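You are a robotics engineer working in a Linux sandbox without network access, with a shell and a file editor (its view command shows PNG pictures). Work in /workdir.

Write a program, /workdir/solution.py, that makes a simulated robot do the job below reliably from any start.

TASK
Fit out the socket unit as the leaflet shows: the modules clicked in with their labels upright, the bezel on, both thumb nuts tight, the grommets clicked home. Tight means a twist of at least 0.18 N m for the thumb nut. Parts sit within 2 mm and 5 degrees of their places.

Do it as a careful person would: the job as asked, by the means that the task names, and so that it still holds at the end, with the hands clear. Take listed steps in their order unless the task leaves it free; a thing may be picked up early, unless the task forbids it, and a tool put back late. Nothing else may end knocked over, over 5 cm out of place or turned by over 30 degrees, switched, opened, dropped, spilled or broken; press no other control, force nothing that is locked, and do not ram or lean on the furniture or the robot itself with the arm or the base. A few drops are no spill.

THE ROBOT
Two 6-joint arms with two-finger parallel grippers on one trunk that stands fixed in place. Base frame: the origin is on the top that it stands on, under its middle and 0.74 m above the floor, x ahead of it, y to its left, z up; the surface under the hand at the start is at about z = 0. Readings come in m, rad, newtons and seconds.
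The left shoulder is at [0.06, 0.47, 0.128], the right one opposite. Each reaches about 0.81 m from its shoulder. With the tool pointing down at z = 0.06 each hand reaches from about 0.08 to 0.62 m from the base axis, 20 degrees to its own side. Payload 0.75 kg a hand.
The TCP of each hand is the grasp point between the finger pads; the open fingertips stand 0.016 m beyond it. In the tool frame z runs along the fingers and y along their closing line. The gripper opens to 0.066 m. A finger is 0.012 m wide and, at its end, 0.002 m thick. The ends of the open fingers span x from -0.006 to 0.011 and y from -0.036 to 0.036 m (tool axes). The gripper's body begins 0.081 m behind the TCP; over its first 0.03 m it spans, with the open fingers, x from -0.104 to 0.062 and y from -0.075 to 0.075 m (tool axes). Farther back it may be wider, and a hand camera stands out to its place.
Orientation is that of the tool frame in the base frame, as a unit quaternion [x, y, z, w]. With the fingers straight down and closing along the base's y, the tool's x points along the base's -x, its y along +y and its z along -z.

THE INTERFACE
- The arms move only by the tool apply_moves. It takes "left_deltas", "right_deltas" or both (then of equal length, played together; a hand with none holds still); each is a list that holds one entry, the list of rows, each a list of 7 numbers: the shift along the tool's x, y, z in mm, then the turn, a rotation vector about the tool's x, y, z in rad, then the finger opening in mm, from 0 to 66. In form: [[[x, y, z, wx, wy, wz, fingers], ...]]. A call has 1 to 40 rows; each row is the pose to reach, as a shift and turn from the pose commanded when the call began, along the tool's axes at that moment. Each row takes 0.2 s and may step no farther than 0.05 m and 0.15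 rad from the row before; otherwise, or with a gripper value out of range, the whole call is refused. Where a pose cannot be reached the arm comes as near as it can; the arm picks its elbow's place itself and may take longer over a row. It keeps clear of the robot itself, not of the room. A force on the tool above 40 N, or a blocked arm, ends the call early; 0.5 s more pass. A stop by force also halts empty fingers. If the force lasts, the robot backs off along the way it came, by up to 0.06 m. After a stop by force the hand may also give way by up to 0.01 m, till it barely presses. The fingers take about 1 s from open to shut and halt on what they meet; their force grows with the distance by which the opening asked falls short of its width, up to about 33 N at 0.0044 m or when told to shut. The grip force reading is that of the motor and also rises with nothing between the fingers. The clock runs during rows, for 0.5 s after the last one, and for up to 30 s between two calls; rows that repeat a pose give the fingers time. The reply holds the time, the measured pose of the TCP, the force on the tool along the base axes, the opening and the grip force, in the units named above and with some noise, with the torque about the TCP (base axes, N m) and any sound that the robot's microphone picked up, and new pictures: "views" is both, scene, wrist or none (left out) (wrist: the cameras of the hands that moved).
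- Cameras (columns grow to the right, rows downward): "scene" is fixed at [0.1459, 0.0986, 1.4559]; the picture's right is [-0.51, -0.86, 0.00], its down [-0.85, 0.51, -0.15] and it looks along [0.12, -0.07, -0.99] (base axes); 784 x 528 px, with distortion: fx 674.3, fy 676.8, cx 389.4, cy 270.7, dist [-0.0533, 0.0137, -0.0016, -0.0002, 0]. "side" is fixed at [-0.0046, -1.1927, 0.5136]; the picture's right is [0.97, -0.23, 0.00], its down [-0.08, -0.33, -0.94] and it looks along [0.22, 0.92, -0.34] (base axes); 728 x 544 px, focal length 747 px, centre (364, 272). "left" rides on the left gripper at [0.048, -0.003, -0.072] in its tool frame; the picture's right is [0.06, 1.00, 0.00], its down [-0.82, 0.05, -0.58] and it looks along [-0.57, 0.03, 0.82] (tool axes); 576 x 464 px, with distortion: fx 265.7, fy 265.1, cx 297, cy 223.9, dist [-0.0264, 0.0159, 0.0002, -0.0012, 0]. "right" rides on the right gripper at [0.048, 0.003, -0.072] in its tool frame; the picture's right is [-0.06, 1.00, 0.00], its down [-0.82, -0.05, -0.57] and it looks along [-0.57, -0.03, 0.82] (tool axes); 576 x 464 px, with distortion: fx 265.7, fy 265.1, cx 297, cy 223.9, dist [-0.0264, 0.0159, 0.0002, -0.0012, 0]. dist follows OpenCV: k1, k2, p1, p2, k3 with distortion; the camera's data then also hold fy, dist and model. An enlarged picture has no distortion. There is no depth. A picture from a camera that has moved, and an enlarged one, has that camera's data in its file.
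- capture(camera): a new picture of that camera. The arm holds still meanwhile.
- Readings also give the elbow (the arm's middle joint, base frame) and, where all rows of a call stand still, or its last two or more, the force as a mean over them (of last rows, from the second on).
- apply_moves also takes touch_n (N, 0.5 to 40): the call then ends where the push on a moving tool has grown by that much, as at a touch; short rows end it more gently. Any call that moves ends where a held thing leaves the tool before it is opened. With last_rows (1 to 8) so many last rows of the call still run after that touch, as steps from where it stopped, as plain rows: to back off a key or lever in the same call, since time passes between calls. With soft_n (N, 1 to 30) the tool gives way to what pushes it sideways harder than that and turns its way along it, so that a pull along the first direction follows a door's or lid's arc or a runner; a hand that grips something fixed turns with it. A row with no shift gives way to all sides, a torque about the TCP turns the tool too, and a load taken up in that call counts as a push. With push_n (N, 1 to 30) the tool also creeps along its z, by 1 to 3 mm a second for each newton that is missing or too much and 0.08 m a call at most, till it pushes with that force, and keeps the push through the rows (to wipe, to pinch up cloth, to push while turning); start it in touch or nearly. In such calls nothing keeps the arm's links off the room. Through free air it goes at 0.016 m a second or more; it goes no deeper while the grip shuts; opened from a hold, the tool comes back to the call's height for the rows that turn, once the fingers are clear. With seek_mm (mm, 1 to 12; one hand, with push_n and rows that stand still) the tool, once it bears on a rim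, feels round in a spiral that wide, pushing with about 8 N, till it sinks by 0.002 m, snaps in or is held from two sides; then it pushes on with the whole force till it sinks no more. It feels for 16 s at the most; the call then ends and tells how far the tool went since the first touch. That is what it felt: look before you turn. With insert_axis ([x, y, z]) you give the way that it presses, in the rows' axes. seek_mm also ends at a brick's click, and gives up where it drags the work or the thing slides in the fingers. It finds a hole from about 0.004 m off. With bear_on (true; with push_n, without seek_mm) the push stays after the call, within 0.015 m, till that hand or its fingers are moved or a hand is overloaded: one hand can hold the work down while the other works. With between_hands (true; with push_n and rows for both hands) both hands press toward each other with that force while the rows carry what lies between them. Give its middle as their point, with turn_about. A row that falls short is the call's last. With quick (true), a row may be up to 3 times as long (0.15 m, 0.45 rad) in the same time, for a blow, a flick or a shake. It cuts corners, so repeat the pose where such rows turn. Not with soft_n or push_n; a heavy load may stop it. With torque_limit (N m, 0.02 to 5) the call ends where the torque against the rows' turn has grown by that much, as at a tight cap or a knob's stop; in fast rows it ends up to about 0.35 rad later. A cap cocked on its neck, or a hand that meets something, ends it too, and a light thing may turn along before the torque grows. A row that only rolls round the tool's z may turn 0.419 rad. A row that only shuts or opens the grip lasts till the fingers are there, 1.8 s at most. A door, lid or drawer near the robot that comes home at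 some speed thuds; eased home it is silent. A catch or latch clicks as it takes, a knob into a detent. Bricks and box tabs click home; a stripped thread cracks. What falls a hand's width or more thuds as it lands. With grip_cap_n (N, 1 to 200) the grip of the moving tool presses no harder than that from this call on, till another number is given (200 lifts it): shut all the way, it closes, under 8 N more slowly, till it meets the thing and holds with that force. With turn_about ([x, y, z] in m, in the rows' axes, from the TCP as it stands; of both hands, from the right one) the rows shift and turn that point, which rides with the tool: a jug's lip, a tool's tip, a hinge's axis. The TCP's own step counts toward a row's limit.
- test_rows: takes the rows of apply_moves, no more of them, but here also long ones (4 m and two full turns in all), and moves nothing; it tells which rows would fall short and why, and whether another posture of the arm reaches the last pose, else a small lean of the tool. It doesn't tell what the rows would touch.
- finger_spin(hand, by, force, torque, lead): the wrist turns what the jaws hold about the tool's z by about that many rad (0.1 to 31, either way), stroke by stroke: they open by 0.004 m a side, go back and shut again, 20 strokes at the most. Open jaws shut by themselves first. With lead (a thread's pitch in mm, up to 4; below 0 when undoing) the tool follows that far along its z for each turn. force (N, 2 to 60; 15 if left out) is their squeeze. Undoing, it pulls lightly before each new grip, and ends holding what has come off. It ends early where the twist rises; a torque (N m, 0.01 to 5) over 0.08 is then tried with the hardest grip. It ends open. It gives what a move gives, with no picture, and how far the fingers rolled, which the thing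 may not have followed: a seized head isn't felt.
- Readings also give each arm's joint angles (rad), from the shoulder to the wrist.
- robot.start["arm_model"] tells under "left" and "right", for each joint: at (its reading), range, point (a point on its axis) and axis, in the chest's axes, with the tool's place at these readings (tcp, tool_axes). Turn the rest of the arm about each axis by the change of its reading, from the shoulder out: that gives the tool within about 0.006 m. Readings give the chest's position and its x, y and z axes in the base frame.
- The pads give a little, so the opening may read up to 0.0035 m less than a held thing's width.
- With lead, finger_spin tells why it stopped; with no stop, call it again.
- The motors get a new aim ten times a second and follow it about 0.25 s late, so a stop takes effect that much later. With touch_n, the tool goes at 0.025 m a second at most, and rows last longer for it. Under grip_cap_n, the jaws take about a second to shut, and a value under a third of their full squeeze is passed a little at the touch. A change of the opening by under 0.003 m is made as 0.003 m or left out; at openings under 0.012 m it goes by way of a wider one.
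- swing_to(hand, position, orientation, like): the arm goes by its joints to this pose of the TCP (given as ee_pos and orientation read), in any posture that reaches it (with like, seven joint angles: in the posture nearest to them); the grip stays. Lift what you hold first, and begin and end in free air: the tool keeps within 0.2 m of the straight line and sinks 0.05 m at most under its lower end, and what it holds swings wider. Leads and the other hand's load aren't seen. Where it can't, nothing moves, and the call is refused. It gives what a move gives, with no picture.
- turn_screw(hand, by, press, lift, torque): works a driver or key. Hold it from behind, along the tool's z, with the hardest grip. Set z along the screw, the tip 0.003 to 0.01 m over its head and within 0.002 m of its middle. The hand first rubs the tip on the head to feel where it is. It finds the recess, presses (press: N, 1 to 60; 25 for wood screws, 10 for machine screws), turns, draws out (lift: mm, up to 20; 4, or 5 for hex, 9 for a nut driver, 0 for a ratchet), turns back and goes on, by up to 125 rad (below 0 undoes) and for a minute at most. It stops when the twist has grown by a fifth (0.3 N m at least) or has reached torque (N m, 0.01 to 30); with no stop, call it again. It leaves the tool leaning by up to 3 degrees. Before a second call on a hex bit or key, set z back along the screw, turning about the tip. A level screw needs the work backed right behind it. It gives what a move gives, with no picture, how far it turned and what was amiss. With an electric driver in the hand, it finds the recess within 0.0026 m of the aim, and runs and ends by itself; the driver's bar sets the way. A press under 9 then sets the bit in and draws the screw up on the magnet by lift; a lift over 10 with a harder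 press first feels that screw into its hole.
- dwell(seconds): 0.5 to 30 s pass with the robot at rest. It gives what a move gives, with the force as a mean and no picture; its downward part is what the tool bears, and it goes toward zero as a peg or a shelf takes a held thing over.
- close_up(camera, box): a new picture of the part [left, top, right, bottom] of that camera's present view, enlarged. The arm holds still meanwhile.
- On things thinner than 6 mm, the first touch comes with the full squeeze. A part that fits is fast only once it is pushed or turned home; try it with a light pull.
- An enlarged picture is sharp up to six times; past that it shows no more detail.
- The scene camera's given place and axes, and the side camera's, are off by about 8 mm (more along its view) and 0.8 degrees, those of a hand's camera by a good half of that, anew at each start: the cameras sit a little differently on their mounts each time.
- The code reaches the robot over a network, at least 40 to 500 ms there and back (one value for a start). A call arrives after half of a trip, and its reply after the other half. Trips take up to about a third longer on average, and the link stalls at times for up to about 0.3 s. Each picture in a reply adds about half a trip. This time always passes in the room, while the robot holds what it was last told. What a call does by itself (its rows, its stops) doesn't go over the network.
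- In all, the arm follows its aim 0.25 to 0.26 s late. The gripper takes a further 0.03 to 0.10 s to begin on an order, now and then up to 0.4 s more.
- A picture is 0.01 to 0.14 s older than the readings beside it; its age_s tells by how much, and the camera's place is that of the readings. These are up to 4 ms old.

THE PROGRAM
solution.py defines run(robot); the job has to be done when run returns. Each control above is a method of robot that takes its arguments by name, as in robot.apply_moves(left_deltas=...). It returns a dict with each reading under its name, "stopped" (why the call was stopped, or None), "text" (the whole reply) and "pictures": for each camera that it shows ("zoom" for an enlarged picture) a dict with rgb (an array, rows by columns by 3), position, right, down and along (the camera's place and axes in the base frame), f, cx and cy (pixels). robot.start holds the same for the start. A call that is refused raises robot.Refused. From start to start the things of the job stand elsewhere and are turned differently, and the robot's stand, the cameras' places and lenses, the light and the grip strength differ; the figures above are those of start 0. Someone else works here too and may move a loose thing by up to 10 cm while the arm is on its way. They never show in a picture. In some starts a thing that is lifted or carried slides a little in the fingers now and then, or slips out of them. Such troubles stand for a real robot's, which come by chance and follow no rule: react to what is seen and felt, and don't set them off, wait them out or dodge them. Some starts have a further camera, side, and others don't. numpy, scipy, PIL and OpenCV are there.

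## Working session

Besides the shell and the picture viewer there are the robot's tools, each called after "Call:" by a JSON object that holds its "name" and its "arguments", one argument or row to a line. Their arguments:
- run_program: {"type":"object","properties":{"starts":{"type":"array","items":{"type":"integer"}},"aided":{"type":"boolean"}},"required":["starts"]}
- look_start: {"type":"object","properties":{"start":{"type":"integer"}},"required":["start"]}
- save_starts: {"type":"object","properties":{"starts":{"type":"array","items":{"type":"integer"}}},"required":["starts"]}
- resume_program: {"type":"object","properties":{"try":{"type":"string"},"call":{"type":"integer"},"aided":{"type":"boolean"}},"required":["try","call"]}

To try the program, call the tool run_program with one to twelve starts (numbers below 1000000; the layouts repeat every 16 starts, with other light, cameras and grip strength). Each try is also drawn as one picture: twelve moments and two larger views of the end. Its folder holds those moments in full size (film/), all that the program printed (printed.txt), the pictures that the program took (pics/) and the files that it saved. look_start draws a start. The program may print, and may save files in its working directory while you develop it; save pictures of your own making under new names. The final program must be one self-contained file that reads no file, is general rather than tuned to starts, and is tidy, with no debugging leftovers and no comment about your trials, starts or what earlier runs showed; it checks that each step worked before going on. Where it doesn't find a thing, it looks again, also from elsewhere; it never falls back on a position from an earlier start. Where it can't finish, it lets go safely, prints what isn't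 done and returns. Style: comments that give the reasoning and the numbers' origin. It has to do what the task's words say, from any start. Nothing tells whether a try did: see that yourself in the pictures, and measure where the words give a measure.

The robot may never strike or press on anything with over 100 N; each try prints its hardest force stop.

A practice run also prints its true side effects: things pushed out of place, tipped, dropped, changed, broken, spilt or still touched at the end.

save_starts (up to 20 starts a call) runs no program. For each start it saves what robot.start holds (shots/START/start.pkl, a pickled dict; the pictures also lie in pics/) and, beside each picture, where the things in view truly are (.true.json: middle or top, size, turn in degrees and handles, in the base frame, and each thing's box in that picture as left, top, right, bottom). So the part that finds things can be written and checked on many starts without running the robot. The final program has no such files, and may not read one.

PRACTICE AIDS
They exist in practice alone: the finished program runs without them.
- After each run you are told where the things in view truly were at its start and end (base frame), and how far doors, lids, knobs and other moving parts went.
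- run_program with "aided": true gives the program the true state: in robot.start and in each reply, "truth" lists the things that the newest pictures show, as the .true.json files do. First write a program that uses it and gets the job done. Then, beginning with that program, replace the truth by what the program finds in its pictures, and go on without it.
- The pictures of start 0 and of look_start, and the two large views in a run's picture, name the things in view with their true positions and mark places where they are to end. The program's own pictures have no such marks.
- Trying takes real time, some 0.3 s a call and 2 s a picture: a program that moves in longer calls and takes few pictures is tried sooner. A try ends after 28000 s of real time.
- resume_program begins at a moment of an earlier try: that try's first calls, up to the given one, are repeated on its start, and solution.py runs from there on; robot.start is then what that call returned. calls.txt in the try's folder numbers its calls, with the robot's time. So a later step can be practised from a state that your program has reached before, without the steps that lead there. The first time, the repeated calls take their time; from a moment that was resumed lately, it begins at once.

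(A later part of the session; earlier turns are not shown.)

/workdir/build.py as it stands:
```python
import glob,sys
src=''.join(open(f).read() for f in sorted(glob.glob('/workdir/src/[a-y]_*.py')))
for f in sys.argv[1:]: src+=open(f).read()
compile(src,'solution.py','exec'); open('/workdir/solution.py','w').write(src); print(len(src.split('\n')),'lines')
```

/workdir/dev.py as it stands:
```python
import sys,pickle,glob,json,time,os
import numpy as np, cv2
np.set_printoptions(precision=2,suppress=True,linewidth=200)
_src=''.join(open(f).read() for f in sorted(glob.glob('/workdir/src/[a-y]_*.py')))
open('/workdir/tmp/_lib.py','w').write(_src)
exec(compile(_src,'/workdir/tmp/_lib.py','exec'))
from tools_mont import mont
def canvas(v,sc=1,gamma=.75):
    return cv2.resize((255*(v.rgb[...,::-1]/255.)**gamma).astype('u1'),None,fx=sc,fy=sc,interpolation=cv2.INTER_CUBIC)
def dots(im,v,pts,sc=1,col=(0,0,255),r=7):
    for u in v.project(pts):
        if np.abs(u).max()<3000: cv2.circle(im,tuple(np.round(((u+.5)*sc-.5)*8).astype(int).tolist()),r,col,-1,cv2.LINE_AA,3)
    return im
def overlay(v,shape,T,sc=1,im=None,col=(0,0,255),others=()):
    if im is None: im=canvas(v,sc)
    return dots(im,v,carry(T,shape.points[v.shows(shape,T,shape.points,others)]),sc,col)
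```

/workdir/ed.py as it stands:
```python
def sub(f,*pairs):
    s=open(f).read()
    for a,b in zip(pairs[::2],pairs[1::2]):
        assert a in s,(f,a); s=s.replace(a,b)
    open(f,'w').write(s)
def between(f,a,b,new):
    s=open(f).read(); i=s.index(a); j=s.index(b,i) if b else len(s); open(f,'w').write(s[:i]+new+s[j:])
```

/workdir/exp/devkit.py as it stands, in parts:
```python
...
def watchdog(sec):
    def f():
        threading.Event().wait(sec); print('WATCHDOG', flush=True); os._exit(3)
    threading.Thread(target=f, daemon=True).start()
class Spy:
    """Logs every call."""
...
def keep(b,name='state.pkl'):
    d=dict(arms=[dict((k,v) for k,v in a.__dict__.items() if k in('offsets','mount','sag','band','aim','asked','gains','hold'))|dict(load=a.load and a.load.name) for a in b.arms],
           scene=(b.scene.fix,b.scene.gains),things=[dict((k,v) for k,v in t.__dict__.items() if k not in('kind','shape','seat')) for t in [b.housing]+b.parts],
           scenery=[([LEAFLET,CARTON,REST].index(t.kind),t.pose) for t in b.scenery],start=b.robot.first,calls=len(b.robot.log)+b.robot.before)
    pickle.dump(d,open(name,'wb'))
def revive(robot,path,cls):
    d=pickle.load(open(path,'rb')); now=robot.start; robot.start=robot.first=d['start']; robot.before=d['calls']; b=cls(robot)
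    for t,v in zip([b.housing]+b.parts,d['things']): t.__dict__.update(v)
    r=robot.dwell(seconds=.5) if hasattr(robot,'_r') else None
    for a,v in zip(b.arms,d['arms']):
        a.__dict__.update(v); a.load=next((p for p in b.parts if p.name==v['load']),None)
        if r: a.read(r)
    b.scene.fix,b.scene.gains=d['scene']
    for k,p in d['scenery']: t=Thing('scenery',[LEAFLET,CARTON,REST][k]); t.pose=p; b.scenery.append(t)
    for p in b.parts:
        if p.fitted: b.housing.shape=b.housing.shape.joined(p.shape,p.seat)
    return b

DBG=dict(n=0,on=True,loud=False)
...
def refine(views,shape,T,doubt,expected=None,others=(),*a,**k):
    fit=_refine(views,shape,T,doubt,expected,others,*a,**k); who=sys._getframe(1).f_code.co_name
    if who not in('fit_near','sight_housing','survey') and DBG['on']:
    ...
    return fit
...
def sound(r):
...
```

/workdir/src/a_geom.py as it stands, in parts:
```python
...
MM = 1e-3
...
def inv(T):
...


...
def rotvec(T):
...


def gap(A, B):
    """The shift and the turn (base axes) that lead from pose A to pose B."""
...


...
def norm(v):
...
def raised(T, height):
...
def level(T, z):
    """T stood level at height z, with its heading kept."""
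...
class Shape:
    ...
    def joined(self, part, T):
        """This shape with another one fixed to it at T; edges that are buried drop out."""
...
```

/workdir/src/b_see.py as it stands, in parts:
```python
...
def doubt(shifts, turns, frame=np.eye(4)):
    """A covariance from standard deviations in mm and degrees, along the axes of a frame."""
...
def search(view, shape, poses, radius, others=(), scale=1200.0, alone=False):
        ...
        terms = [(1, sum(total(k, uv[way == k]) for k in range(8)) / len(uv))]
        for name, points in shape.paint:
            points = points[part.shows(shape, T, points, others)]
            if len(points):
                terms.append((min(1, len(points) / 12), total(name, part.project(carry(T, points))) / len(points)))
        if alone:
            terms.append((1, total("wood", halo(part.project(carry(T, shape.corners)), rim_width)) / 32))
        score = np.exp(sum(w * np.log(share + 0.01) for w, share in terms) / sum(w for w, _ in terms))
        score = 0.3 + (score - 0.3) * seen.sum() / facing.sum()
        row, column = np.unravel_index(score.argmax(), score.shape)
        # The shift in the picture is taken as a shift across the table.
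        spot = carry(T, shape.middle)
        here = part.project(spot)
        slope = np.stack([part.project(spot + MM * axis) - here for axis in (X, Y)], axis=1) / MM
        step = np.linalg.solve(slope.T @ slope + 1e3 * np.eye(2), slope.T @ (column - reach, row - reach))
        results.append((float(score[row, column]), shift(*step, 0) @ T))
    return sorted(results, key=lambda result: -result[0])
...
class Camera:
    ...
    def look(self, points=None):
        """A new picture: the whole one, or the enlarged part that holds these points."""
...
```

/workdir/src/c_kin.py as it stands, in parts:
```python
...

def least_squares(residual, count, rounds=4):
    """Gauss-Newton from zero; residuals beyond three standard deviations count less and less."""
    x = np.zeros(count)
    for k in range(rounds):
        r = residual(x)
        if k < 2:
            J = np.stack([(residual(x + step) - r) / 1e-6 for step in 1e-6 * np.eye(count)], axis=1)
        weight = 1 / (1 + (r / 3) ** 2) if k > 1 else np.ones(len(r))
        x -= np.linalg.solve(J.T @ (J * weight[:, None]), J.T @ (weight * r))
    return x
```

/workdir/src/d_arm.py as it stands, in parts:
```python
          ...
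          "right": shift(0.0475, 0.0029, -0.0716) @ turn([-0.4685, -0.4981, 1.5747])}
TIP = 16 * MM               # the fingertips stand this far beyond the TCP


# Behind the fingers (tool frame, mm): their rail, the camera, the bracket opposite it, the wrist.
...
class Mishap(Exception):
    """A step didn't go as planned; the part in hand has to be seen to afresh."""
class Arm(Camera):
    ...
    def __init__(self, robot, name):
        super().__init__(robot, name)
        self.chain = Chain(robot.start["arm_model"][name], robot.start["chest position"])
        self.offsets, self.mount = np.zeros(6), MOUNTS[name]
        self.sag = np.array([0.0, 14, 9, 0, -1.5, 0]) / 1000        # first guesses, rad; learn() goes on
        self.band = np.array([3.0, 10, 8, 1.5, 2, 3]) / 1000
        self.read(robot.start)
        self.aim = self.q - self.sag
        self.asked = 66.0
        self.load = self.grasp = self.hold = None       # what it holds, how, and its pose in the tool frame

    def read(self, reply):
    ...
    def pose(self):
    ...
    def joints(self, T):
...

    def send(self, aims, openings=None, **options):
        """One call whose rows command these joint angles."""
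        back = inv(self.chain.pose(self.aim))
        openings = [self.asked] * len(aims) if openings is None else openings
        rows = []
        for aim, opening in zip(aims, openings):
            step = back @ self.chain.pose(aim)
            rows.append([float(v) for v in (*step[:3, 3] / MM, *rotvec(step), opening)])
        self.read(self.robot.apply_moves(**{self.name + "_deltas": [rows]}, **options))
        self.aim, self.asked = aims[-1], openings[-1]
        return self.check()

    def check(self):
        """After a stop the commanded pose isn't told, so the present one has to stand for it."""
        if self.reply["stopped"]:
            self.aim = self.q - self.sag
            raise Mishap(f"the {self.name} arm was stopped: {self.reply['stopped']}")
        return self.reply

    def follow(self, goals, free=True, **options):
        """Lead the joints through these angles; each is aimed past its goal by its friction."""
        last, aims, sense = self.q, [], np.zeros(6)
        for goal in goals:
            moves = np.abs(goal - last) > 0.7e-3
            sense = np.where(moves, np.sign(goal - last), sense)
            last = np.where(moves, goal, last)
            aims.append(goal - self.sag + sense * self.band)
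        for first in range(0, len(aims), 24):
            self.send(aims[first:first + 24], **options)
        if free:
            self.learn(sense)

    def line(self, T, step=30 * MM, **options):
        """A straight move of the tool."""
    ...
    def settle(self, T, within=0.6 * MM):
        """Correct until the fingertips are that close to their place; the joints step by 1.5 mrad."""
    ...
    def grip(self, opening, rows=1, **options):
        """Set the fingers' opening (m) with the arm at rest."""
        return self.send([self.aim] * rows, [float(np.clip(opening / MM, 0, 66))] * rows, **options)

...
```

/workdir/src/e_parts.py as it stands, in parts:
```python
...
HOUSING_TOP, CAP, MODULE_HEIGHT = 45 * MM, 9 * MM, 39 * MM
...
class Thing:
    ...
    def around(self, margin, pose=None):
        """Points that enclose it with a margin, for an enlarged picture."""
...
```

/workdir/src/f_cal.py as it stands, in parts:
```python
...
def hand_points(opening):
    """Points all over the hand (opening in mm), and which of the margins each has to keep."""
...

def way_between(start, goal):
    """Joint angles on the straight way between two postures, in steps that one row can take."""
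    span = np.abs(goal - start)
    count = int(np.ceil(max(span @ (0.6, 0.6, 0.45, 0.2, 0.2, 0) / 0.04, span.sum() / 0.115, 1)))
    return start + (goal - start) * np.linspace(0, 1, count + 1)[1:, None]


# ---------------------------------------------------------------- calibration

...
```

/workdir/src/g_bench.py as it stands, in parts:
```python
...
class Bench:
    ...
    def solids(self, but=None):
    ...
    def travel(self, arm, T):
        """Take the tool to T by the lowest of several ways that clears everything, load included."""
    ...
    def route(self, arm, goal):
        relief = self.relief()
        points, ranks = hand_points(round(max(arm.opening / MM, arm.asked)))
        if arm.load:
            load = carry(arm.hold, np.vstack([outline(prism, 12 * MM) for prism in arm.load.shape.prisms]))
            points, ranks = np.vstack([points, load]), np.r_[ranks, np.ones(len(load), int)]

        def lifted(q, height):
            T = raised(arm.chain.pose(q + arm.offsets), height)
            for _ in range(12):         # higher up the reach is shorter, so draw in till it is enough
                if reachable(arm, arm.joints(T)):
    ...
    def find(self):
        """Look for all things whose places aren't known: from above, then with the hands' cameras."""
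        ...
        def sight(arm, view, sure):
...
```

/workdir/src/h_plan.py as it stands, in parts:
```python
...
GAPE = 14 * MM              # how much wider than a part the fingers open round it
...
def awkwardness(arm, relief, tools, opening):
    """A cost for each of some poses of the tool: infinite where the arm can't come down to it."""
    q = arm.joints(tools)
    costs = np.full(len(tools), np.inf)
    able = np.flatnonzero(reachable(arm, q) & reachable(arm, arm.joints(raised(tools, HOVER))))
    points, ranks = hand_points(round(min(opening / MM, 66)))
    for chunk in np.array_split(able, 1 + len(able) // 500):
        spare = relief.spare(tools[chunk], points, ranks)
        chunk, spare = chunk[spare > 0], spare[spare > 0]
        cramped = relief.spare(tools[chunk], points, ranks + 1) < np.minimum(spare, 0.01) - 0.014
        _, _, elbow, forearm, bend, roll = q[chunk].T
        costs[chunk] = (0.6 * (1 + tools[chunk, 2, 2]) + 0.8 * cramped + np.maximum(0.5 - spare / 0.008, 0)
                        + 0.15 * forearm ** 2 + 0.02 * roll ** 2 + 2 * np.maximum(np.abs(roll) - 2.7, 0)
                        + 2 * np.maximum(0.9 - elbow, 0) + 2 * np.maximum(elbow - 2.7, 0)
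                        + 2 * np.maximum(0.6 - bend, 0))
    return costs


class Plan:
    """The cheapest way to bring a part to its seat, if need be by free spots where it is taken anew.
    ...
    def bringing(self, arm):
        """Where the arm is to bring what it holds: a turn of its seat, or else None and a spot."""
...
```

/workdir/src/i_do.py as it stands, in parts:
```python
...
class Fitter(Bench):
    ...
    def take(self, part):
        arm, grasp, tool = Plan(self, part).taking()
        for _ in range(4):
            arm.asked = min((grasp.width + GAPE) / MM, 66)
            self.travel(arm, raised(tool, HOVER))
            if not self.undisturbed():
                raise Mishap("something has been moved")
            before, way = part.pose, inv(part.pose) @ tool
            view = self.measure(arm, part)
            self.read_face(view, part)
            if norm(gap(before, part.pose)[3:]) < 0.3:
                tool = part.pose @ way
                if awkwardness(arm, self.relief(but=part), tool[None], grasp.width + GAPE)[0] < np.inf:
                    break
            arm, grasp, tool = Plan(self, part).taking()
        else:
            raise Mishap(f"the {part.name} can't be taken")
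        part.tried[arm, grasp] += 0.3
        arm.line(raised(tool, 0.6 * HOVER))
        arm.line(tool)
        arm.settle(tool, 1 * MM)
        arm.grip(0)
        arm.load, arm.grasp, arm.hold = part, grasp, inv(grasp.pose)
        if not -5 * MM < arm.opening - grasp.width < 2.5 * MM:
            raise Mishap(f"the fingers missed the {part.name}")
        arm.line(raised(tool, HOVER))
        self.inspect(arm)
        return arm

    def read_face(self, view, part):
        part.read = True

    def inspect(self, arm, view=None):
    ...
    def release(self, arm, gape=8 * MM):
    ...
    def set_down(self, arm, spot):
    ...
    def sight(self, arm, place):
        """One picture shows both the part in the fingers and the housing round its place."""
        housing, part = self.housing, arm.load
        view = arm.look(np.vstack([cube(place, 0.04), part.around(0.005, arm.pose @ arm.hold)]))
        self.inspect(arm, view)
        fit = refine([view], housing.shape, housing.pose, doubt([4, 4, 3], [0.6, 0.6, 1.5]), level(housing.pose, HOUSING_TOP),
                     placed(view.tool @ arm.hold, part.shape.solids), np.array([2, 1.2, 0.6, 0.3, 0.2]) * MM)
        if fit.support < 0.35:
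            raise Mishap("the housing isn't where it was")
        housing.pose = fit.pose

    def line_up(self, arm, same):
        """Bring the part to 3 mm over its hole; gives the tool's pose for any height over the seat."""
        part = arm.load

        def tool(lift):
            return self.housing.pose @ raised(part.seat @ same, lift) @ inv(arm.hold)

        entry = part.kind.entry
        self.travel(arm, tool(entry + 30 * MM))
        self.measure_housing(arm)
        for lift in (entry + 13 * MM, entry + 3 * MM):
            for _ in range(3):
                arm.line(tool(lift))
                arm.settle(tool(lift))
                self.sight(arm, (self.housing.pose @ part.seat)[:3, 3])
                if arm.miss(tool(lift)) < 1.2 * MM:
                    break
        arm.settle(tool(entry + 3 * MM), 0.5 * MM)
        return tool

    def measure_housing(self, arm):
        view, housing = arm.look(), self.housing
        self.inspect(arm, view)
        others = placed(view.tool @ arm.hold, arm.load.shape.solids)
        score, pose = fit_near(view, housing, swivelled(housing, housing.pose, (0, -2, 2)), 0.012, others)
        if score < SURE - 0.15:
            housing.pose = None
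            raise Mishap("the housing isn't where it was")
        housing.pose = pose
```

```bash
cd /workdir; cat > exp/e3.py <<'E'
def run(robot):
    watchdog(500); robot=Spy(robot); DBG['loud']=True
    b=revive(robot,'/workdir/runs/008_start16/state.pkl',Fitter)
    p=b.parts[0]; arm=b.take(p); print('opening',arm.opening, gap(inv(arm.grasp.pose),arm.hold)*1000)
    same,spot=Plan(b,p).bringing(arm); print(same is None)
    tool=b.line_up(arm,same); print('miss',gap(tool(.033),arm.pose)*1000)
    for lift in (28,25,20,15,10):
        arm.line(tool(lift*MM),free=False); print(lift,gap(tool(lift*MM),arm.pose)*1000,arm.force,sound(arm.reply))
    b.sight(arm,(b.housing.pose@p.seat)[:3,3]); print('in',gap(b.housing.pose@p.seat@same,arm.pose@arm.hold)*1000)
    b.release(arm); print(sound(arm.reply))
    arm.line(tool(25*MM)); arm.grip(arm.grasp.width-10*MM)
    v=arm.look(p.around(.02)); f=refine([v],p.shape,p.pose,doubt([1,1,8],[1,1,1]),widths=np.array([4,3,2,1,.5,.2])*MM); print('rests',gap(b.housing.pose@p.seat@same,f.pose)*1000)
    for lift in (18,14,10,6,2,-2,-6,-10,-15,-20):
        arm.line(tool(lift*MM),free=False); print(lift,gap(tool(0),arm.pose)*1000,arm.force,sound(arm.reply))
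    arm.line(tool(40*MM))
    v=arm.look(p.around(.02)); f=refine([v],p.shape,b.housing.pose@p.seat@same,doubt([1,1,8],[1,1,1]),widths=np.array([4,3,2,1,.5,.2])*MM); print('rests',gap(b.housing.pose@p.seat@same,f.pose)*1000)
    print(list(arm.reply))
E
python build.py exp/devkit.py exp/e3.py
```

```text
1641 lines
```

Call:
{"name": "resume_program", "arguments": {
  "try": "008_start16",
  "call": 83
}}

```text
start 16: the program crashed; ended at 257 s after 20 calls; force stops 0; side effects: unit mains a is still touched; picture: runs/009_start16/film.png
truly, at the start (base frame, m): socket unit housing middle [0.206, -0.048, 0.033], turned 140.0 degrees; bezel middle [0.458, 0.002, 0.019], turned -80.0 degrees; mains socket module middle [0.275, 0.257, 0.02], turned -133.0 degrees; mains socket module middle [0.38, 0.399, 0.02], turned -103.0 degrees; switch module middle [0.354, 0.246, 0.02], turned 59.0 degrees; charging module middle [0.387, -0.336, 0.011], turned -89.0 degrees; laptop module middle [0.476, -0.189, 0.011], turned 85.0 degrees; video module middle [0.458, 0.206, 0.011], turned -99.0 degrees; network module middle [0.241, -0.355, 0.011], turned 166.0 degrees; network module middle [0.248, -0.265, 0.011], turned -1.0 degrees; audio module middle [0.463, -0.319, 0.011], turned -67.0 degrees; thumb nut middle [0.127, -0.274, 0.007], turned 79.0 degrees; cable grommet middle [0.527, 0.295, 0.014], turned -19.0 degrees; thumb nut middle [0.42, -0.388, 0.007], turned 173.0 degrees; cable grommet middle [0.294, 0.121, 0.014], turned 79.0 degrees; bezel rest middle [0.458, 0.002, 0.007], turned -80.0 degrees
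truly, at the end (base frame, m): socket unit housing middle [0.206, -0.048, 0.033], turned 140.0 degrees; bezel middle [0.458, 0.002, 0.019], turned -80.0 degrees; mains socket module middle [0.224, -0.094, 0.092], turned 140.0 degrees; mains socket module middle [0.38, 0.399, 0.02], turned -103.0 degrees; switch module middle [0.354, 0.246, 0.02], turned 59.0 degrees; charging module middle [0.387, -0.336, 0.011], turned -89.0 degrees; laptop module middle [0.476, -0.189, 0.011], turned 85.0 degrees; video module middle [0.458, 0.206, 0.011], turned -99.0 degrees; network module middle [0.241, -0.355, 0.011], turned 166.0 degrees; network module middle [0.248, -0.265, 0.011], turned -1.0 degrees; audio module middle [0.463, -0.319, 0.011], turned -67.0 degrees; thumb nut middle [0.127, -0.274, 0.007], turned 79.0 degrees; cable grommet middle [0.527, 0.295, 0.014], turned -19.0 degrees; thumb nut middle [0.42, -0.388, 0.007], turned 173.0 degrees; cable grommet middle [0.294, 0.121, 0.014], turned 79.0 degrees; bezel rest middle [0.458, 0.002, 0.007], turned -80.0 degrees
    1 undisturbed laptop module 0.59 [-0.59  0.12  1.22  0.14  0.   -0.11]
    2 measure first mains module 0.79 [ 1.21  0.58 -4.32  0.04 -0.12 -0.13]
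    3 inspect 0.73 [-0.16  0.19  0.85 -0.03  0.25  0.17]
opening 0.0439 [-0.2   0.25 -0.82 -3.24  3.38 -2.25]
False
    4 inspect 0.68 [-0.23  0.12  0.2   0.14 -0.24 -0.12]
    5 measure_housing housing 0.44 [ 0.62  0.79  0.04 -0.95  0.51 -0.44]
Traceback (most recent call last):
  File "solution.py", line 1629, in run
    tool=b.line_up(arm,same); print('miss',gap(tool(.033),arm.pose)*1000)
  File "solution.py", line 1528, in line_up
    self.measure_housing(arm)
    ~~~~~~~~~~~~~~~~~~~~^^^^^
  File "solution.py", line 1546, in measure_housing
    raise Mishap("the housing isn't where it was")
<run_path>.Mishap: the housing isn't where it was
```

```bash
cd /workdir; python tools_mont.py tmp/m1.png 5 1 runs/009_start16/dbg*.jpg; ls runs/009_start16/pics | tail -4; python - <<'E'
import cv2,glob,numpy as np
a=cv2.imread('/workdir/tmp/m1.png'); f=sorted(glob.glob('/workdir/runs/009_start16/pics/*left.png'))[-1]; b=cv2.imread(f); b=(255*(b/255.)**.7).astype('u1')
M=np.zeros((a.shape[0]+b.shape[0],a.shape[1],3),'u1'); M[:a.shape[0]]=a; M[a.shape[0]:,:b.shape[1]]=b; cv2.imwrite('/workdir/tmp/m1.png',M)
E
```

```text
128_zoom.json
128_zoom.png
132_left.json
132_left.png
```

View /workdir/tmp/m1.png

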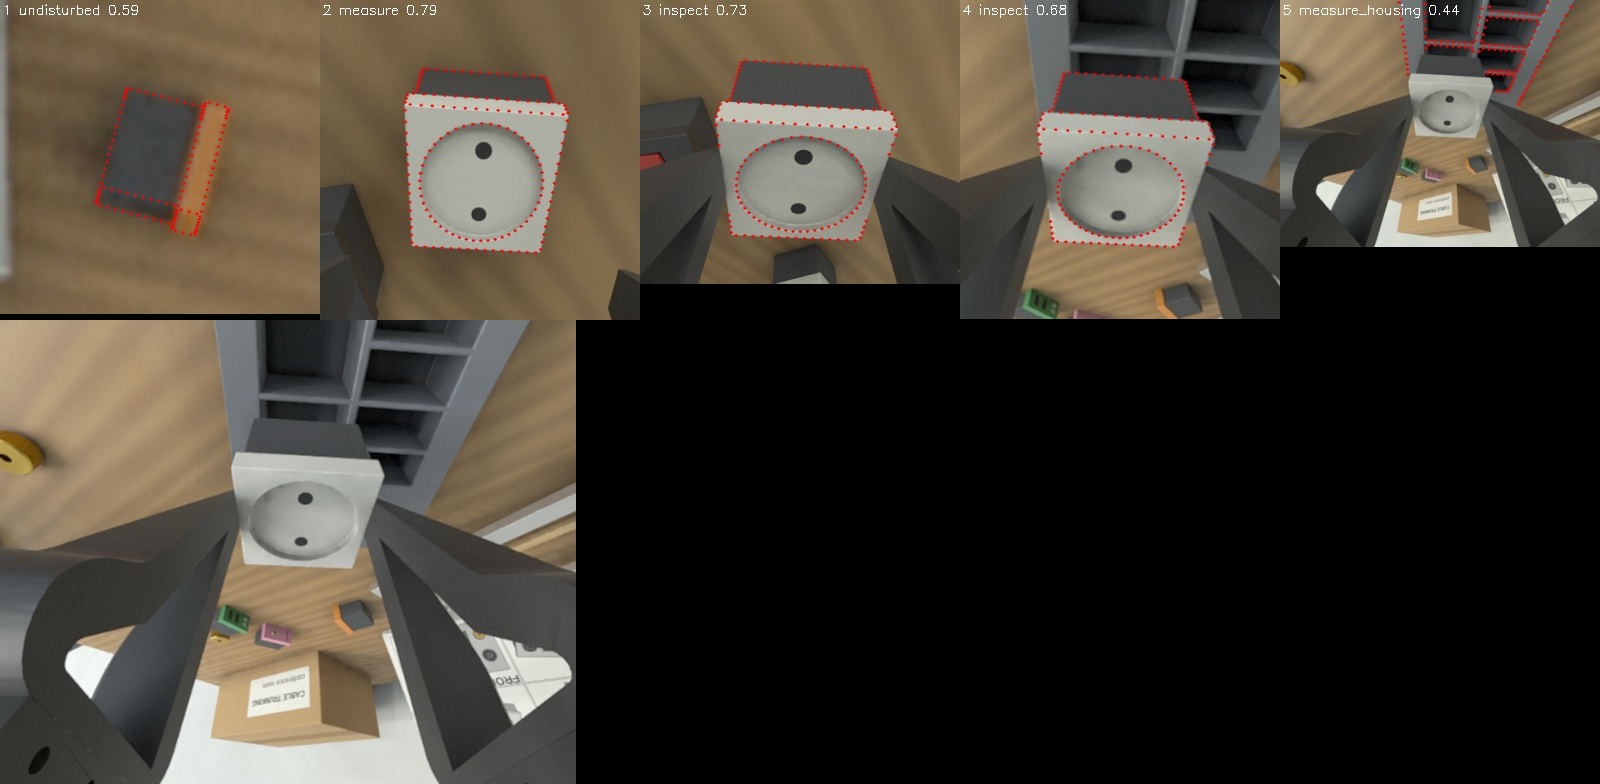

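```bash
cd /workdir; python - <<'E'
exec(open('ed.py').read())
sub('src/b_see.py',"* seen.sum() / facing.sum()","* min(seen.sum() / min(facing.sum(), 130), 1)")
sub('src/i_do.py',"doubt([4, 4, 3], [0.6, 0.6, 1.5]), level(housing.pose, HOUSING_TOP),","doubt([1.2] * 3, [0.3] * 3), None,")
E
python build.py exp/devkit.py exp/e3.py
```

```text
1641 lines
```

Call:
{"name": "resume_program", "arguments": {
  "try": "008_start16",
  "call": 83
}}

```text
start 16: the program crashed; ended at 294 s after 63 calls; force stops 0; side effects: unit mains a is still touched; picture: runs/010_start16/film.png
truly, at the start (base frame, m): socket unit housing middle [0.206, -0.048, 0.033], turned 140.0 degrees; bezel middle [0.458, 0.002, 0.019], turned -80.0 degrees; mains socket module middle [0.275, 0.257, 0.02], turned -133.0 degrees; mains socket module middle [0.38, 0.399, 0.02], turned -103.0 degrees; switch module middle [0.354, 0.246, 0.02], turned 59.0 degrees; charging module middle [0.387, -0.336, 0.011], turned -89.0 degrees; laptop module middle [0.476, -0.189, 0.011], turned 85.0 degrees; video module middle [0.458, 0.206, 0.011], turned -99.0 degrees; network module middle [0.241, -0.355, 0.011], turned 166.0 degrees; network module middle [0.248, -0.265, 0.011], turned -1.0 degrees; audio module middle [0.463, -0.319, 0.011], turned -67.0 degrees; thumb nut middle [0.127, -0.274, 0.007], turned 79.0 degrees; cable grommet middle [0.527, 0.295, 0.014], turned -19.0 degrees; thumb nut middle [0.42, -0.388, 0.007], turned 173.0 degrees; cable grommet middle [0.294, 0.121, 0.014], turned 79.0 degrees; bezel rest middle [0.458, 0.002, 0.007], turned -80.0 degrees
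truly, at the end (base frame, m): socket unit housing middle [0.206, -0.048, 0.033], turned 140.0 degrees; bezel middle [0.458, 0.002, 0.019], turned -80.0 degrees; mains socket module middle [0.227, -0.096, 0.035], turned 140.0 degrees; mains socket module middle [0.38, 0.399, 0.02], turned -103.0 degrees; switch module middle [0.354, 0.246, 0.02], turned 59.0 degrees; charging module middle [0.387, -0.336, 0.011], turned -89.0 degrees; laptop module middle [0.476, -0.189, 0.011], turned 85.0 degrees; video module middle [0.458, 0.206, 0.011], turned -99.0 degrees; network module middle [0.241, -0.355, 0.011], turned 166.0 degrees; network module middle [0.248, -0.265, 0.011], turned -1.0 degrees; audio module middle [0.463, -0.319, 0.011], turned -67.0 degrees; thumb nut middle [0.127, -0.274, 0.007], turned 79.0 degrees; cable grommet middle [0.527, 0.295, 0.014], turned -19.0 degrees; thumb nut middle [0.42, -0.388, 0.007], turned 173.0 degrees; cable grommet middle [0.294, 0.121, 0.014], turned 79.0 degrees; bezel rest middle [0.458, 0.002, 0.007], turned -80.0 degrees
 -4.81 -4.05] [ 1.6 -2.3  4.8] 
25 [-0.   -0.46  1.99 -2.   -4.08 -4.35] [ 0.7 -1.2  5.1] 
20 [ 0.1  -0.7  -0.06 -4.8   1.59  0.42] [ 1.9 -7.2  4.4] 
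15 [ 0.33 -0.56  1.82 -6.61  2.37 -0.31] [  3.1 -10.2   8.9] 
10 [ 0.35 -0.53  3.04 -7.36  0.58 -0.86] [ 1.7 -5.2  6.4] 
    14 inspect 0.62 [ 0.   -0.04 -0.03 -0.5   0.02  0.05]
    15 sight 0.64 [-0.06 -0.02 -0.07  0.22  0.02  0.14]
in [  0.42  -0.56  13.28 -19.9    0.64  -2.34]

    16 run 0.61 [ 0.63 -0.11 -1.9  -0.91 -0.82 -0.04]
rests [  1.05  -0.67  11.39 -35.84 -13.73  -3.27]
18 [-1.23 -0.2  19.81 -1.59 -2.48 -2.68] [-0.6  0.2  8.7] 
14 [-1.23 -0.2  19.61 -1.59 -2.47 -2.71] [ 1.5 -5.9 14.9] 
10 [-1.46  0.11 19.09 -7.68 -2.36 -6.29] [ 0.  -3.  17.5] 
6 [ -1.39   0.09  18.62 -11.23  -5.26  -4.82] [-1.2  1.7 18.7] 
2 [ -1.02  -0.12  18.03 -16.35  -7.51  -5.46] [-1.8  1.4 20.9] 
-2 [ -1.15   0.09  17.52 -20.77  -7.89  -6.16] [-1.1  2.3 24.5] 
-6 [ -0.52  -0.72   8.64 -17.47  -8.9   -2.22] [-0.7  3.  16.4] heard: snap
-10 [ -0.64  -0.83   8.55 -20.29  -9.95  -0.66] [-1.2  1.6 22.3] 
-15 [ -0.78  -1.03   8.56 -27.53 -11.39   0.35] [-2.2  3.3 27.6] 
-20 [ -0.79  -1.14   8.58 -28.52 -13.17   2.22] [-3.4 10.8 30.8] 
Traceback (most recent call last):
  File "solution.py", line 1638, in run
    arm.line(tool(40*MM))
    ~~~~~~~~^^^^^^^^^^^^^
  File "solution.py", line 672, in line
    self.follow([self.joints(nudge(start, way * (k + 1) / count)) for k in range(count)], **options)
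    ~~~~~~~~~~~^^^^^^^^^^^^^^^^^^^^^^^^^^^^^^^^^^^^^^^^^^^^^^^^^^^^^^^^^^^^^^^^^^^^^^^^^^^^^^^^^^^^^
  File "solution.py", line 663, in follow
    self.send(aims[first:first + 24], **options)
    ~~~~~~~~~^^^^^^^^^^^^^^^^^^^^^^^^^^^^^^^^^^^
  File "solution.py", line 643, in send
    self.read(self.robot.apply_moves(**{self.name + "_deltas": [rows]}, **options))
              ~~~~~~~~~~~~~~~~~~~~~~^^^^^^^^^^^^^^^^^^^^^^^^^^^^^^^^^^^^^^^^^^^^^^
  File "solution.py", line 1568, in call
    t = time.time(); r = f(**k); s.note(r); dt=time.time()-t
                         ~^^^^^
Refused: row 1 steps farther than a row can; nothing moved
```

```bash
cd /workdir; head -22 runs/010_start16/printed.txt; cut -c1-60 runs/010_start16/calls.txt | tail -64 | awk '{printf "%s ",$4}'; python tools_mont.py tmp/m1.png 5 1 $(ls runs/010_start16/dbg*.jpg | tail -10)
```

```text
    1 undisturbed laptop module 0.60 [-0.53  0.07  1.02  0.12  0.01 -0.07]
    2 measure first mains module 0.79 [ 1.17  0.53 -4.42  0.04 -0.13 -0.14]
    3 inspect 0.73 [ 0.06  0.41  0.26 -0.22  0.21  0.09]
opening 0.0439 [-0.38  0.24 -0.18 -0.26  5.35 -1.49]
False
    4 inspect 0.68 [-0.23  0.12  0.18  0.1  -0.23 -0.15]
    5 measure_housing housing 0.76 [ 0.42  0.49 -0.01 -1.    0.5  -0.46]
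    6 inspect 0.75 [ 0.04 -0.01 -0.05 -0.11 -0.03  0.  ]
    7 sight 0.63 [0.32 0.37 0.23 0.23 0.12 0.05]
    8 inspect 0.75 [-0.    0.    0.02  0.04 -0.04 -0.01]
    9 sight 0.64 [-0.11  0.01  0.29  0.07  0.1   0.02]
    10 inspect 0.74 [-0.01  0.01  0.04 -0.13  0.14 -0.04]
    11 sight 0.64 [-0.12  0.01 -0.31  0.16  0.01 -0.  ]
    12 inspect 0.74 [ 0.03 -0.01 -0.02  0.03 -0.03 -0.01]
    13 sight 0.63 [ 0.04 -0.05  0.24  0.18  0.01 -0.03]
miss [-0.16 -0.2  -0.27 -3.94  0.94 -5.98]
28 [-0.23 -0.38 -0.7  -0.18 -4.81 -4.05] [ 1.6 -2.3  4.8] 
25 [-0.   -0.46  1.99 -2.   -4.08 -4.35] [ 0.7 -1.2  5.1] 
20 [ 0.1  -0.7  -0.06 -4.8   1.59  0.42] [ 1.9 -7.2  4.4] 
15 [ 0.33 -0.56  1.82 -6.61  2.37 -0.31] [  3.1 -10.2   8.9] 
10 [ 0.35 -0.53  3.04 -7.36  0.58 -0.86] [ 1.7 -5.2  6.4] 
    14 inspect 0.62 [ 0.   -0.04 -0.03 -0.5   0.02  0.05]
close_up close_up dwell apply_moves apply_moves capture close_up close_up apply_moves apply_moves apply_moves apply_moves apply_moves apply_moves close_up apply_moves apply_moves capture apply_moves apply_moves apply_moves apply_moves apply_moves apply_moves apply_moves close_up apply_moves apply_moves apply_moves apply_moves apply_moves apply_moves apply_moves close_up apply_moves apply_moves apply_moves apply_moves apply_moves apply_moves apply_moves close_up apply_moves close_up apply_moves apply_moves apply_moves apply_moves apply_moves close_up apply_moves apply_moves apply_moves close_up apply_moves apply_moves apply_moves apply_moves apply_moves apply_moves apply_moves apply_moves apply_moves apply_moves 
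```

View /workdir/tmp/m1.png

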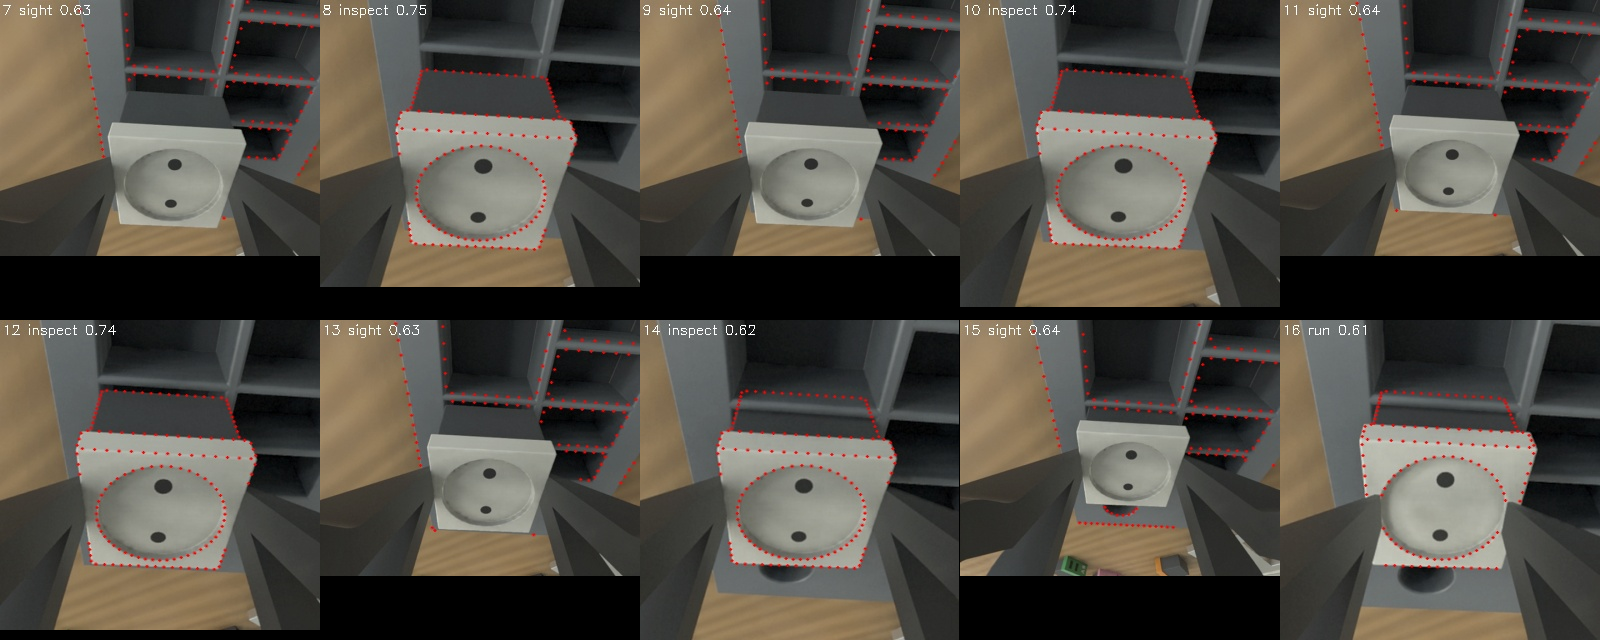

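```bash
cd /workdir; python - <<'E'
exec(open('ed.py').read())
between('src/d_arm.py','    def send(','    def check(','''    def send(self, aims, opening=None, **options):
        """Command these joint angles one after another, in as many rows and calls as that takes."""
        self.asked = self.asked if opening is None else opening
        stops = [self.aim, *aims]
        aims = np.vstack([way_between(a, b) for a, b in zip(stops, stops[1:])])
        for batch in np.array_split(aims, np.ceil(len(aims) / 24)):     # 24 rows turn by less than half a turn
            steps = inv(self.chain.pose(self.aim)) @ self.chain.pose(batch)
            rows = [[float(v) for v in (*step[:3, 3] / MM, *rotvec(step), self.asked / MM)] for step in steps]
            self.read(self.robot.apply_moves(**{self.name + "_deltas": [rows]}, **options))
            self.aim = batch[-1]
            self.check()

''')
sub('src/d_arm.py','''        for first in range(0, len(aims), 24):
            self.send(aims[first:first + 24], **options)
''','''        self.send(aims, **options)
''','self.asked = 66.0','self.asked = WIDE','''        return self.send([self.aim] * rows, [float(np.clip(opening / MM, 0, 66))] * rows, **options)''','''        self.send([self.aim] * rows, min(opening, WIDE), **options)''',
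'''beyond the TCP
''','''beyond the TCP
WIDE = 66 * MM              # the gripper's full opening
''','''        return self.reply

''','''
''')
s=open('src/f_cal.py').read(); i=s.index('def way_between'); j=s.index('# ---------------------------------------------------------------- calibration'); wb=s[i:j]
open('src/f_cal.py','w').write(s[:i]+s[j:])
sub('src/c_kin.py','def least_squares',wb+'def least_squares')
sub('src/g_bench.py','hand_points(round(max(arm.opening / MM, arm.asked)))','hand_points(round(max(arm.opening, arm.asked) / MM))')
sub('src/i_do.py','arm.asked = min((grasp.width + GAPE) / MM, 66)','arm.asked = min(grasp.width + GAPE, WIDE)')
sub('src/h_plan.py','round(min(opening / MM, 66))','round(min(opening, WIDE) / MM)')
between('src/i_do.py','    def line_up(','    def measure_housing','''    def line_up(self, arm, same):
        """Bring the part to 3 mm over its hole; gives the tool's pose for any height over the seat."""
        part = arm.load

        def tool(lift):
            return self.housing.pose @ raised(part.seat @ same, lift) @ inv(arm.hold)

        entry = part.kind.entry
        self.travel(arm, tool(entry + 35 * MM))
        self.measure_housing(arm)
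        # At 13 mm it is still above the caps next to it, between which it has 2 mm of room.
        for lift, within in ((entry + 13 * MM, 1.2 * MM), (entry + 3 * MM, 0.7 * MM)):
            for _ in range(3):
                arm.line(tool(lift))
                arm.settle(tool(lift), within)
                before = tool(lift)
                self.sight(arm, (self.housing.pose @ part.seat)[:3, 3])
                if norm(gap(before, tool(lift))[:3]) < 1.5 * MM:
                    break
            arm.settle(tool(lift), within)
        return tool

    def lower(self, arm, tool, lift):
        """Aim the tool at that height; gives the height that it has truly reached."""
        arm.line(tool(lift), step=5 * MM, free=False)
        return gap(tool(0), arm.pose)[2]

    def plug_in(self, arm, same):
        part = arm.load
        entry = part.kind.entry
        for _ in range(4):
            tool = self.line_up(arm, same)
            if self.lower(arm, tool, entry - 8 * MM) < entry - 3 * MM:
                break
            arm.line(tool(entry + 15 * MM))
        else:
            raise Mishap(f"the {part.name} won't go into its place")
        lift = self.lower(arm, tool, 10 * MM)
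        self.release(arm)
        arm.line(tool(lift + 16 * MM))
        arm.grip(arm.grasp.width - 8 * MM)
        arm.settle(tool(lift + 13 * MM), 0.8 * MM)
        for depth in range(-4, 60, 6):
            arm.follow([arm.joints(tool(-depth * MM))], free=False)
            print('   press', depth, gap(tool(0), arm.pose)[:3] * 1000, arm.force, sound(arm.reply))
            if "snap" in arm.reply["text"] or arm.force[2] > 33:
                break
        arm.line(tool(45 * MM))
        part.pose = self.housing.pose @ part.seat @ same
        view = arm.look(part.around(0.02))
        fit = refine([view], part.shape, part.pose, doubt([1, 1, 5], [1, 1, 1]), None, self.housing.solids(),
                     np.array([2, 1.2, 0.6, 0.3, 0.2]) * MM)
        part.fitted = True
        self.housing.shape = self.housing.shape.joined(part.shape, part.seat @ same)

    def fit(self, part):
        for _ in range(6):
            self.find()
            arm = self.take(part)
            same, spot = Plan(self, part).bringing(arm)
            print(part.name, arm.name, arm.grasp.yaw, arm.grasp.lean, arm.grasp.flip, None if spot is None else spot[:3, 3])
            if spot is None:
                return self.plug_in(arm, same)
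            self.set_down(arm, spot)

''')
sub('src/i_do.py','''        part.read = True
''','''        pickle.dump((view, part.pose), open("face_%s_%d.pkl" % (part.name.replace(" ", "_"), DBG["n"]), "wb"))
        part.read = part.pose[2, 2] > 0.9
''')
E
cat > exp/e3.py <<'E'
def run(robot):
    watchdog(1500); robot=Spy(robot); DBG['loud']=True; t0=time.time()
    b=revive(robot,'/workdir/runs/008_start16/state.pkl',Fitter)
    try:
        for k,p in enumerate(b.parts[:9]):
            b.fit(p); keep(b,'state%d.pkl'%k); print('DONE',p.name,len(robot.log)+robot.before,round(time.time()-t0),flush=True)
    finally: pickle.dump(robot.log,open('log.pkl','wb'))
E
python - <<'E'
exec(open('/workdir/ed.py').read())
sub('/workdir/exp/devkit.py',"if k not in('kind','shape','seat')","if k not in('kind','shape','seat','tried')")
sub('/workdir/exp/devkit.py',"        if r: a.read(r)\n","        if r: a.read(r)\n        if a.asked>1: a.asked*=MM\n")
sub('/workdir/src/i_do.py','pickle.dump((view, part.pose)','pickle.dump((view.__dict__, part.pose)')
E
python build.py exp/devkit.py exp/e3.py
```

```text
1677 lines
```

Call:
{"name": "resume_program", "arguments": {
  "try": "008_start16",
  "call": 83
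}}

```text
start 16: the program crashed; ended at 282 s after 43 calls; force stops 1, the hardest at 48 N; side effects: unit mains a is still touched; picture: runs/011_start16/film.png
truly, at the start (base frame, m): socket unit housing middle [0.206, -0.048, 0.033], turned 140.0 degrees; bezel middle [0.458, 0.002, 0.019], turned -80.0 degrees; mains socket module middle [0.275, 0.257, 0.02], turned -133.0 degrees; mains socket module middle [0.38, 0.399, 0.02], turned -103.0 degrees; switch module middle [0.354, 0.246, 0.02], turned 59.0 degrees; charging module middle [0.387, -0.336, 0.011], turned -89.0 degrees; laptop module middle [0.476, -0.189, 0.011], turned 85.0 degrees; video module middle [0.458, 0.206, 0.011], turned -99.0 degrees; network module middle [0.241, -0.355, 0.011], turned 166.0 degrees; network module middle [0.248, -0.265, 0.011], turned -1.0 degrees; audio module middle [0.463, -0.319, 0.011], turned -67.0 degrees; thumb nut middle [0.127, -0.274, 0.007], turned 79.0 degrees; cable grommet middle [0.527, 0.295, 0.014], turned -19.0 degrees; thumb nut middle [0.42, -0.388, 0.007], turned 173.0 degrees; cable grommet middle [0.294, 0.121, 0.014], turned 79.0 degrees; bezel rest middle [0.458, 0.002, 0.007], turned -80.0 degrees
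truly, at the end (base frame, m): socket unit housing middle [0.206, -0.048, 0.033], turned 140.0 degrees; bezel middle [0.458, 0.002, 0.019], turned -80.0 degrees; mains socket module middle [0.227, -0.096, 0.044], turned 140.0 degrees; mains socket module middle [0.38, 0.399, 0.02], turned -103.0 degrees; switch module middle [0.354, 0.246, 0.02], turned 59.0 degrees; charging module middle [0.387, -0.336, 0.011], turned -89.0 degrees; laptop module middle [0.476, -0.189, 0.011], turned 85.0 degrees; video module middle [0.458, 0.206, 0.011], turned -99.0 degrees; network module middle [0.241, -0.355, 0.011], turned 166.0 degrees; network module middle [0.248, -0.265, 0.011], turned -1.0 degrees; audio module middle [0.463, -0.319, 0.011], turned -67.0 degrees; thumb nut middle [0.127, -0.274, 0.007], turned 79.0 degrees; cable grommet middle [0.527, 0.295, 0.014], turned -19.0 degrees; thumb nut middle [0.42, -0.388, 0.007], turned 173.0 degrees; cable grommet middle [0.294, 0.121, 0.014], turned 79.0 degrees; bezel rest middle [0.458, 0.002, 0.007], turned -80.0 degrees
    1 undisturbed laptop module 0.59 [-0.54  0.06  1.03  0.12  0.   -0.06]
    2 measure first mains module 0.80 [ 1.2   0.56 -4.31  0.03 -0.13 -0.14]
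    3 inspect 0.73 [ 0.08  0.41  1.35 -0.11  0.18  0.07]
first mains module left 0 12 1 None
    4 inspect 0.68 [-0.22  0.13  0.18  0.12 -0.24 -0.11]
    5 measure_housing housing 0.74 [ 0.62  0.29 -0.15 -0.88  0.54 -0.4 ]
    6 inspect 0.73 [ 0.02 -0.04 -0.04 -0.03 -0.02 -0.16]
    7 sight 0.63 [-0.2   0.67  0.61 -0.05  0.11 -0.01]
    8 inspect 0.73 [ 0.01  0.02  0.01 -0.07  0.03  0.03]
    9 sight 0.65 [ 0.2  -0.29 -0.04  0.45  0.34  0.19]
   press -4 [ 1.05 -0.36 20.6 ] [-1.6  1.9 20.6] 
   press 2 [ 1.   -0.37 20.52] [-1.3  3.3 24.4] 
   press 8 [ 1.26 -1.08 20.03] [-3.7  9.7 25.2] 
   press 14 [ 1.16 -1.2  19.86] [-5.3 14.3 31.5] 
Traceback (most recent call last):
  File "solution.py", line 1675, in run
    b.fit(p); keep(b,'state%d.pkl'%k); print('DONE',p.name,len(robot.log)+robot.before,round(time.time()-t0),flush=True)
    ~~~~~^^^
  File "solution.py", line 1581, in fit
    return self.plug_in(arm, same)
           ~~~~~~~~~~~~^^^^^^^^^^^
  File "solution.py", line 1562, in plug_in
    arm.follow([arm.joints(tool(-depth * MM))], free=False)
    ~~~~~~~~~~^^^^^^^^^^^^^^^^^^^^^^^^^^^^^^^^^^^^^^^^^^^^^
  File "solution.py", line 669, in follow
    self.send(aims, **options)
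    ~~~~~~~~~^^^^^^^^^^^^^^^^^
  File "solution.py", line 653, in send
    self.check()
    ~~~~~~~~~~^^
  File "solution.py", line 659, in check
    raise Mishap(f"the {self.name} arm was stopped: {self.reply['stopped']}")
<run_path>.Mishap: the left arm was stopped: stopped in row 1 (left hand): the force on the tool passed its limit at 48 N (the readings are from after the stop); the commanded pose is now the measured one
```

```bash
cd /workdir; ls runs/011_start16/film; cat > tmp/d3.py <<'E'
exec(open('dev.py').read())
L=pickle.load(open(sys.argv[1]+'/log.pkl','rb'))
for n,k,r,dt in L[-int(sys.argv[2]):]:
    if n!='apply_moves': print(n); continue
    h=[a for a in k if 'deltas' in a][0].split('_')[0]; rows=k[h+'_deltas'][0]
    print(len(rows),np.array(rows[-1]),np.array(r[h+'_ee_pos'])*1000,r[h+'_contact_force'],r[h+'_moment'],r[h+'_gripper_width'],[l for l in r['text'].split('\n') if 'heard' in l])
E
python tmp/d3.py runs/011_start16 14; python tools_mont.py tmp/m1.png 2 1 $(ls runs/011_start16/film/* | tail -2)
```

```text
00_224s.png
01_224s.png
02_236s.png
03_236s.png
04_249s.png
05_249s.png
06_263s.png
07_263s.png
08_277s.png
09_277s.png
10_282s.png
11_282s.png
1 [ 0.66 -1.36  0.91 -0.    0.    0.    0.  ] [224.6 -89.5  96.7] [-3.8, 16.8, -3.4] [-0.24, -0.15, -0.03] 0.0439 []
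3 [ 4.71  0.7  14.72 -0.01  0.01  0.    0.  ] [224.5 -90.2  86. ] [-2.0, 6.5, 2.0] [0.15, 0.02, 0.01] 0.0439 []
3 [ 0.78  2.49 11.98  0.    0.   -0.01  0.  ] [224.5 -90.6  75.6] [0.6, -7.3, 6.2] [0.32, 0.06, 0.01] 0.0439 []
1 [ 0.   0.   0.   0.   0.   0.  52.8] [224.6 -90.5  74.1] [-0.6, 3.9, 1.6] [-0.21, -0.08, -0.05] 0.0529 []
2 [ -9.01  -3.59 -39.2    0.02  -0.03   0.01  52.8 ] [224.2 -91.1  93.2] [1.3, -3.7, -3.6] [-0.14, -0.03, -0.01] 0.0529 []
1 [ 0.   0.   0.   0.   0.   0.  36.8] [225.  -91.3  95.1] [3.7, -14.5, -0.2] [0.24, 0.16, -0.03] 0.037 []
1 [ 3.19  0.8   5.81 -0.    0.    0.   36.8 ] [224.7 -89.9  90.2] [5.5, -21.1, 1.9] [0.19, 0.11, 0.02] 0.037 []
1 [ 3.31  1.21 16.7  -0.02  0.02 -0.   36.8 ] [224.  -89.5  88.7] [-3.7, 13.7, -1.8] [-0.21, -0.02, -0.03] 0.037 []
1 [-2.21  0.93 -7.16  0.01 -0.01  0.   36.8 ] [224.9 -90.1  88.2] [3.8, -13.1, 1.9] [0.24, 0.15, 0.03] 0.037 []
2 [ 7.04  0.62 29.03 -0.01  0.01 -0.   36.8 ] [225.5 -90.4  84. ] [-1.6, 1.9, 20.6] [0.66, 0.09, 0.09] 0.0371 []
1 [ 1.87 -0.92  5.81 -0.   -0.    0.   36.8 ] [225.5 -90.4  83.9] [-1.3, 3.3, 24.4] [0.8, 0.09, 0.12] 0.0374 []
1 [ 1.24  0.03  5.91  0.    0.    0.   36.8 ] [225.8 -91.1  83.4] [-3.7, 9.7, 25.2] [0.78, 0.05, 0.18] 0.0376 []
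1 [ 0.06  1.7   6.   -0.   -0.   -0.   36.8 ] [225.7 -91.2  83.2] [-5.3, 14.3, 31.5] [1.02, 0.06, 0.18] 0.0377 []
1 [ 1.05  0.27  5.91 -0.   -0.   -0.   36.8 ] [226.  -91.1  82.7] [-0.6, 3.8, 2.0] [-0.12, -0.08, 0.03] 0.0374 []
```

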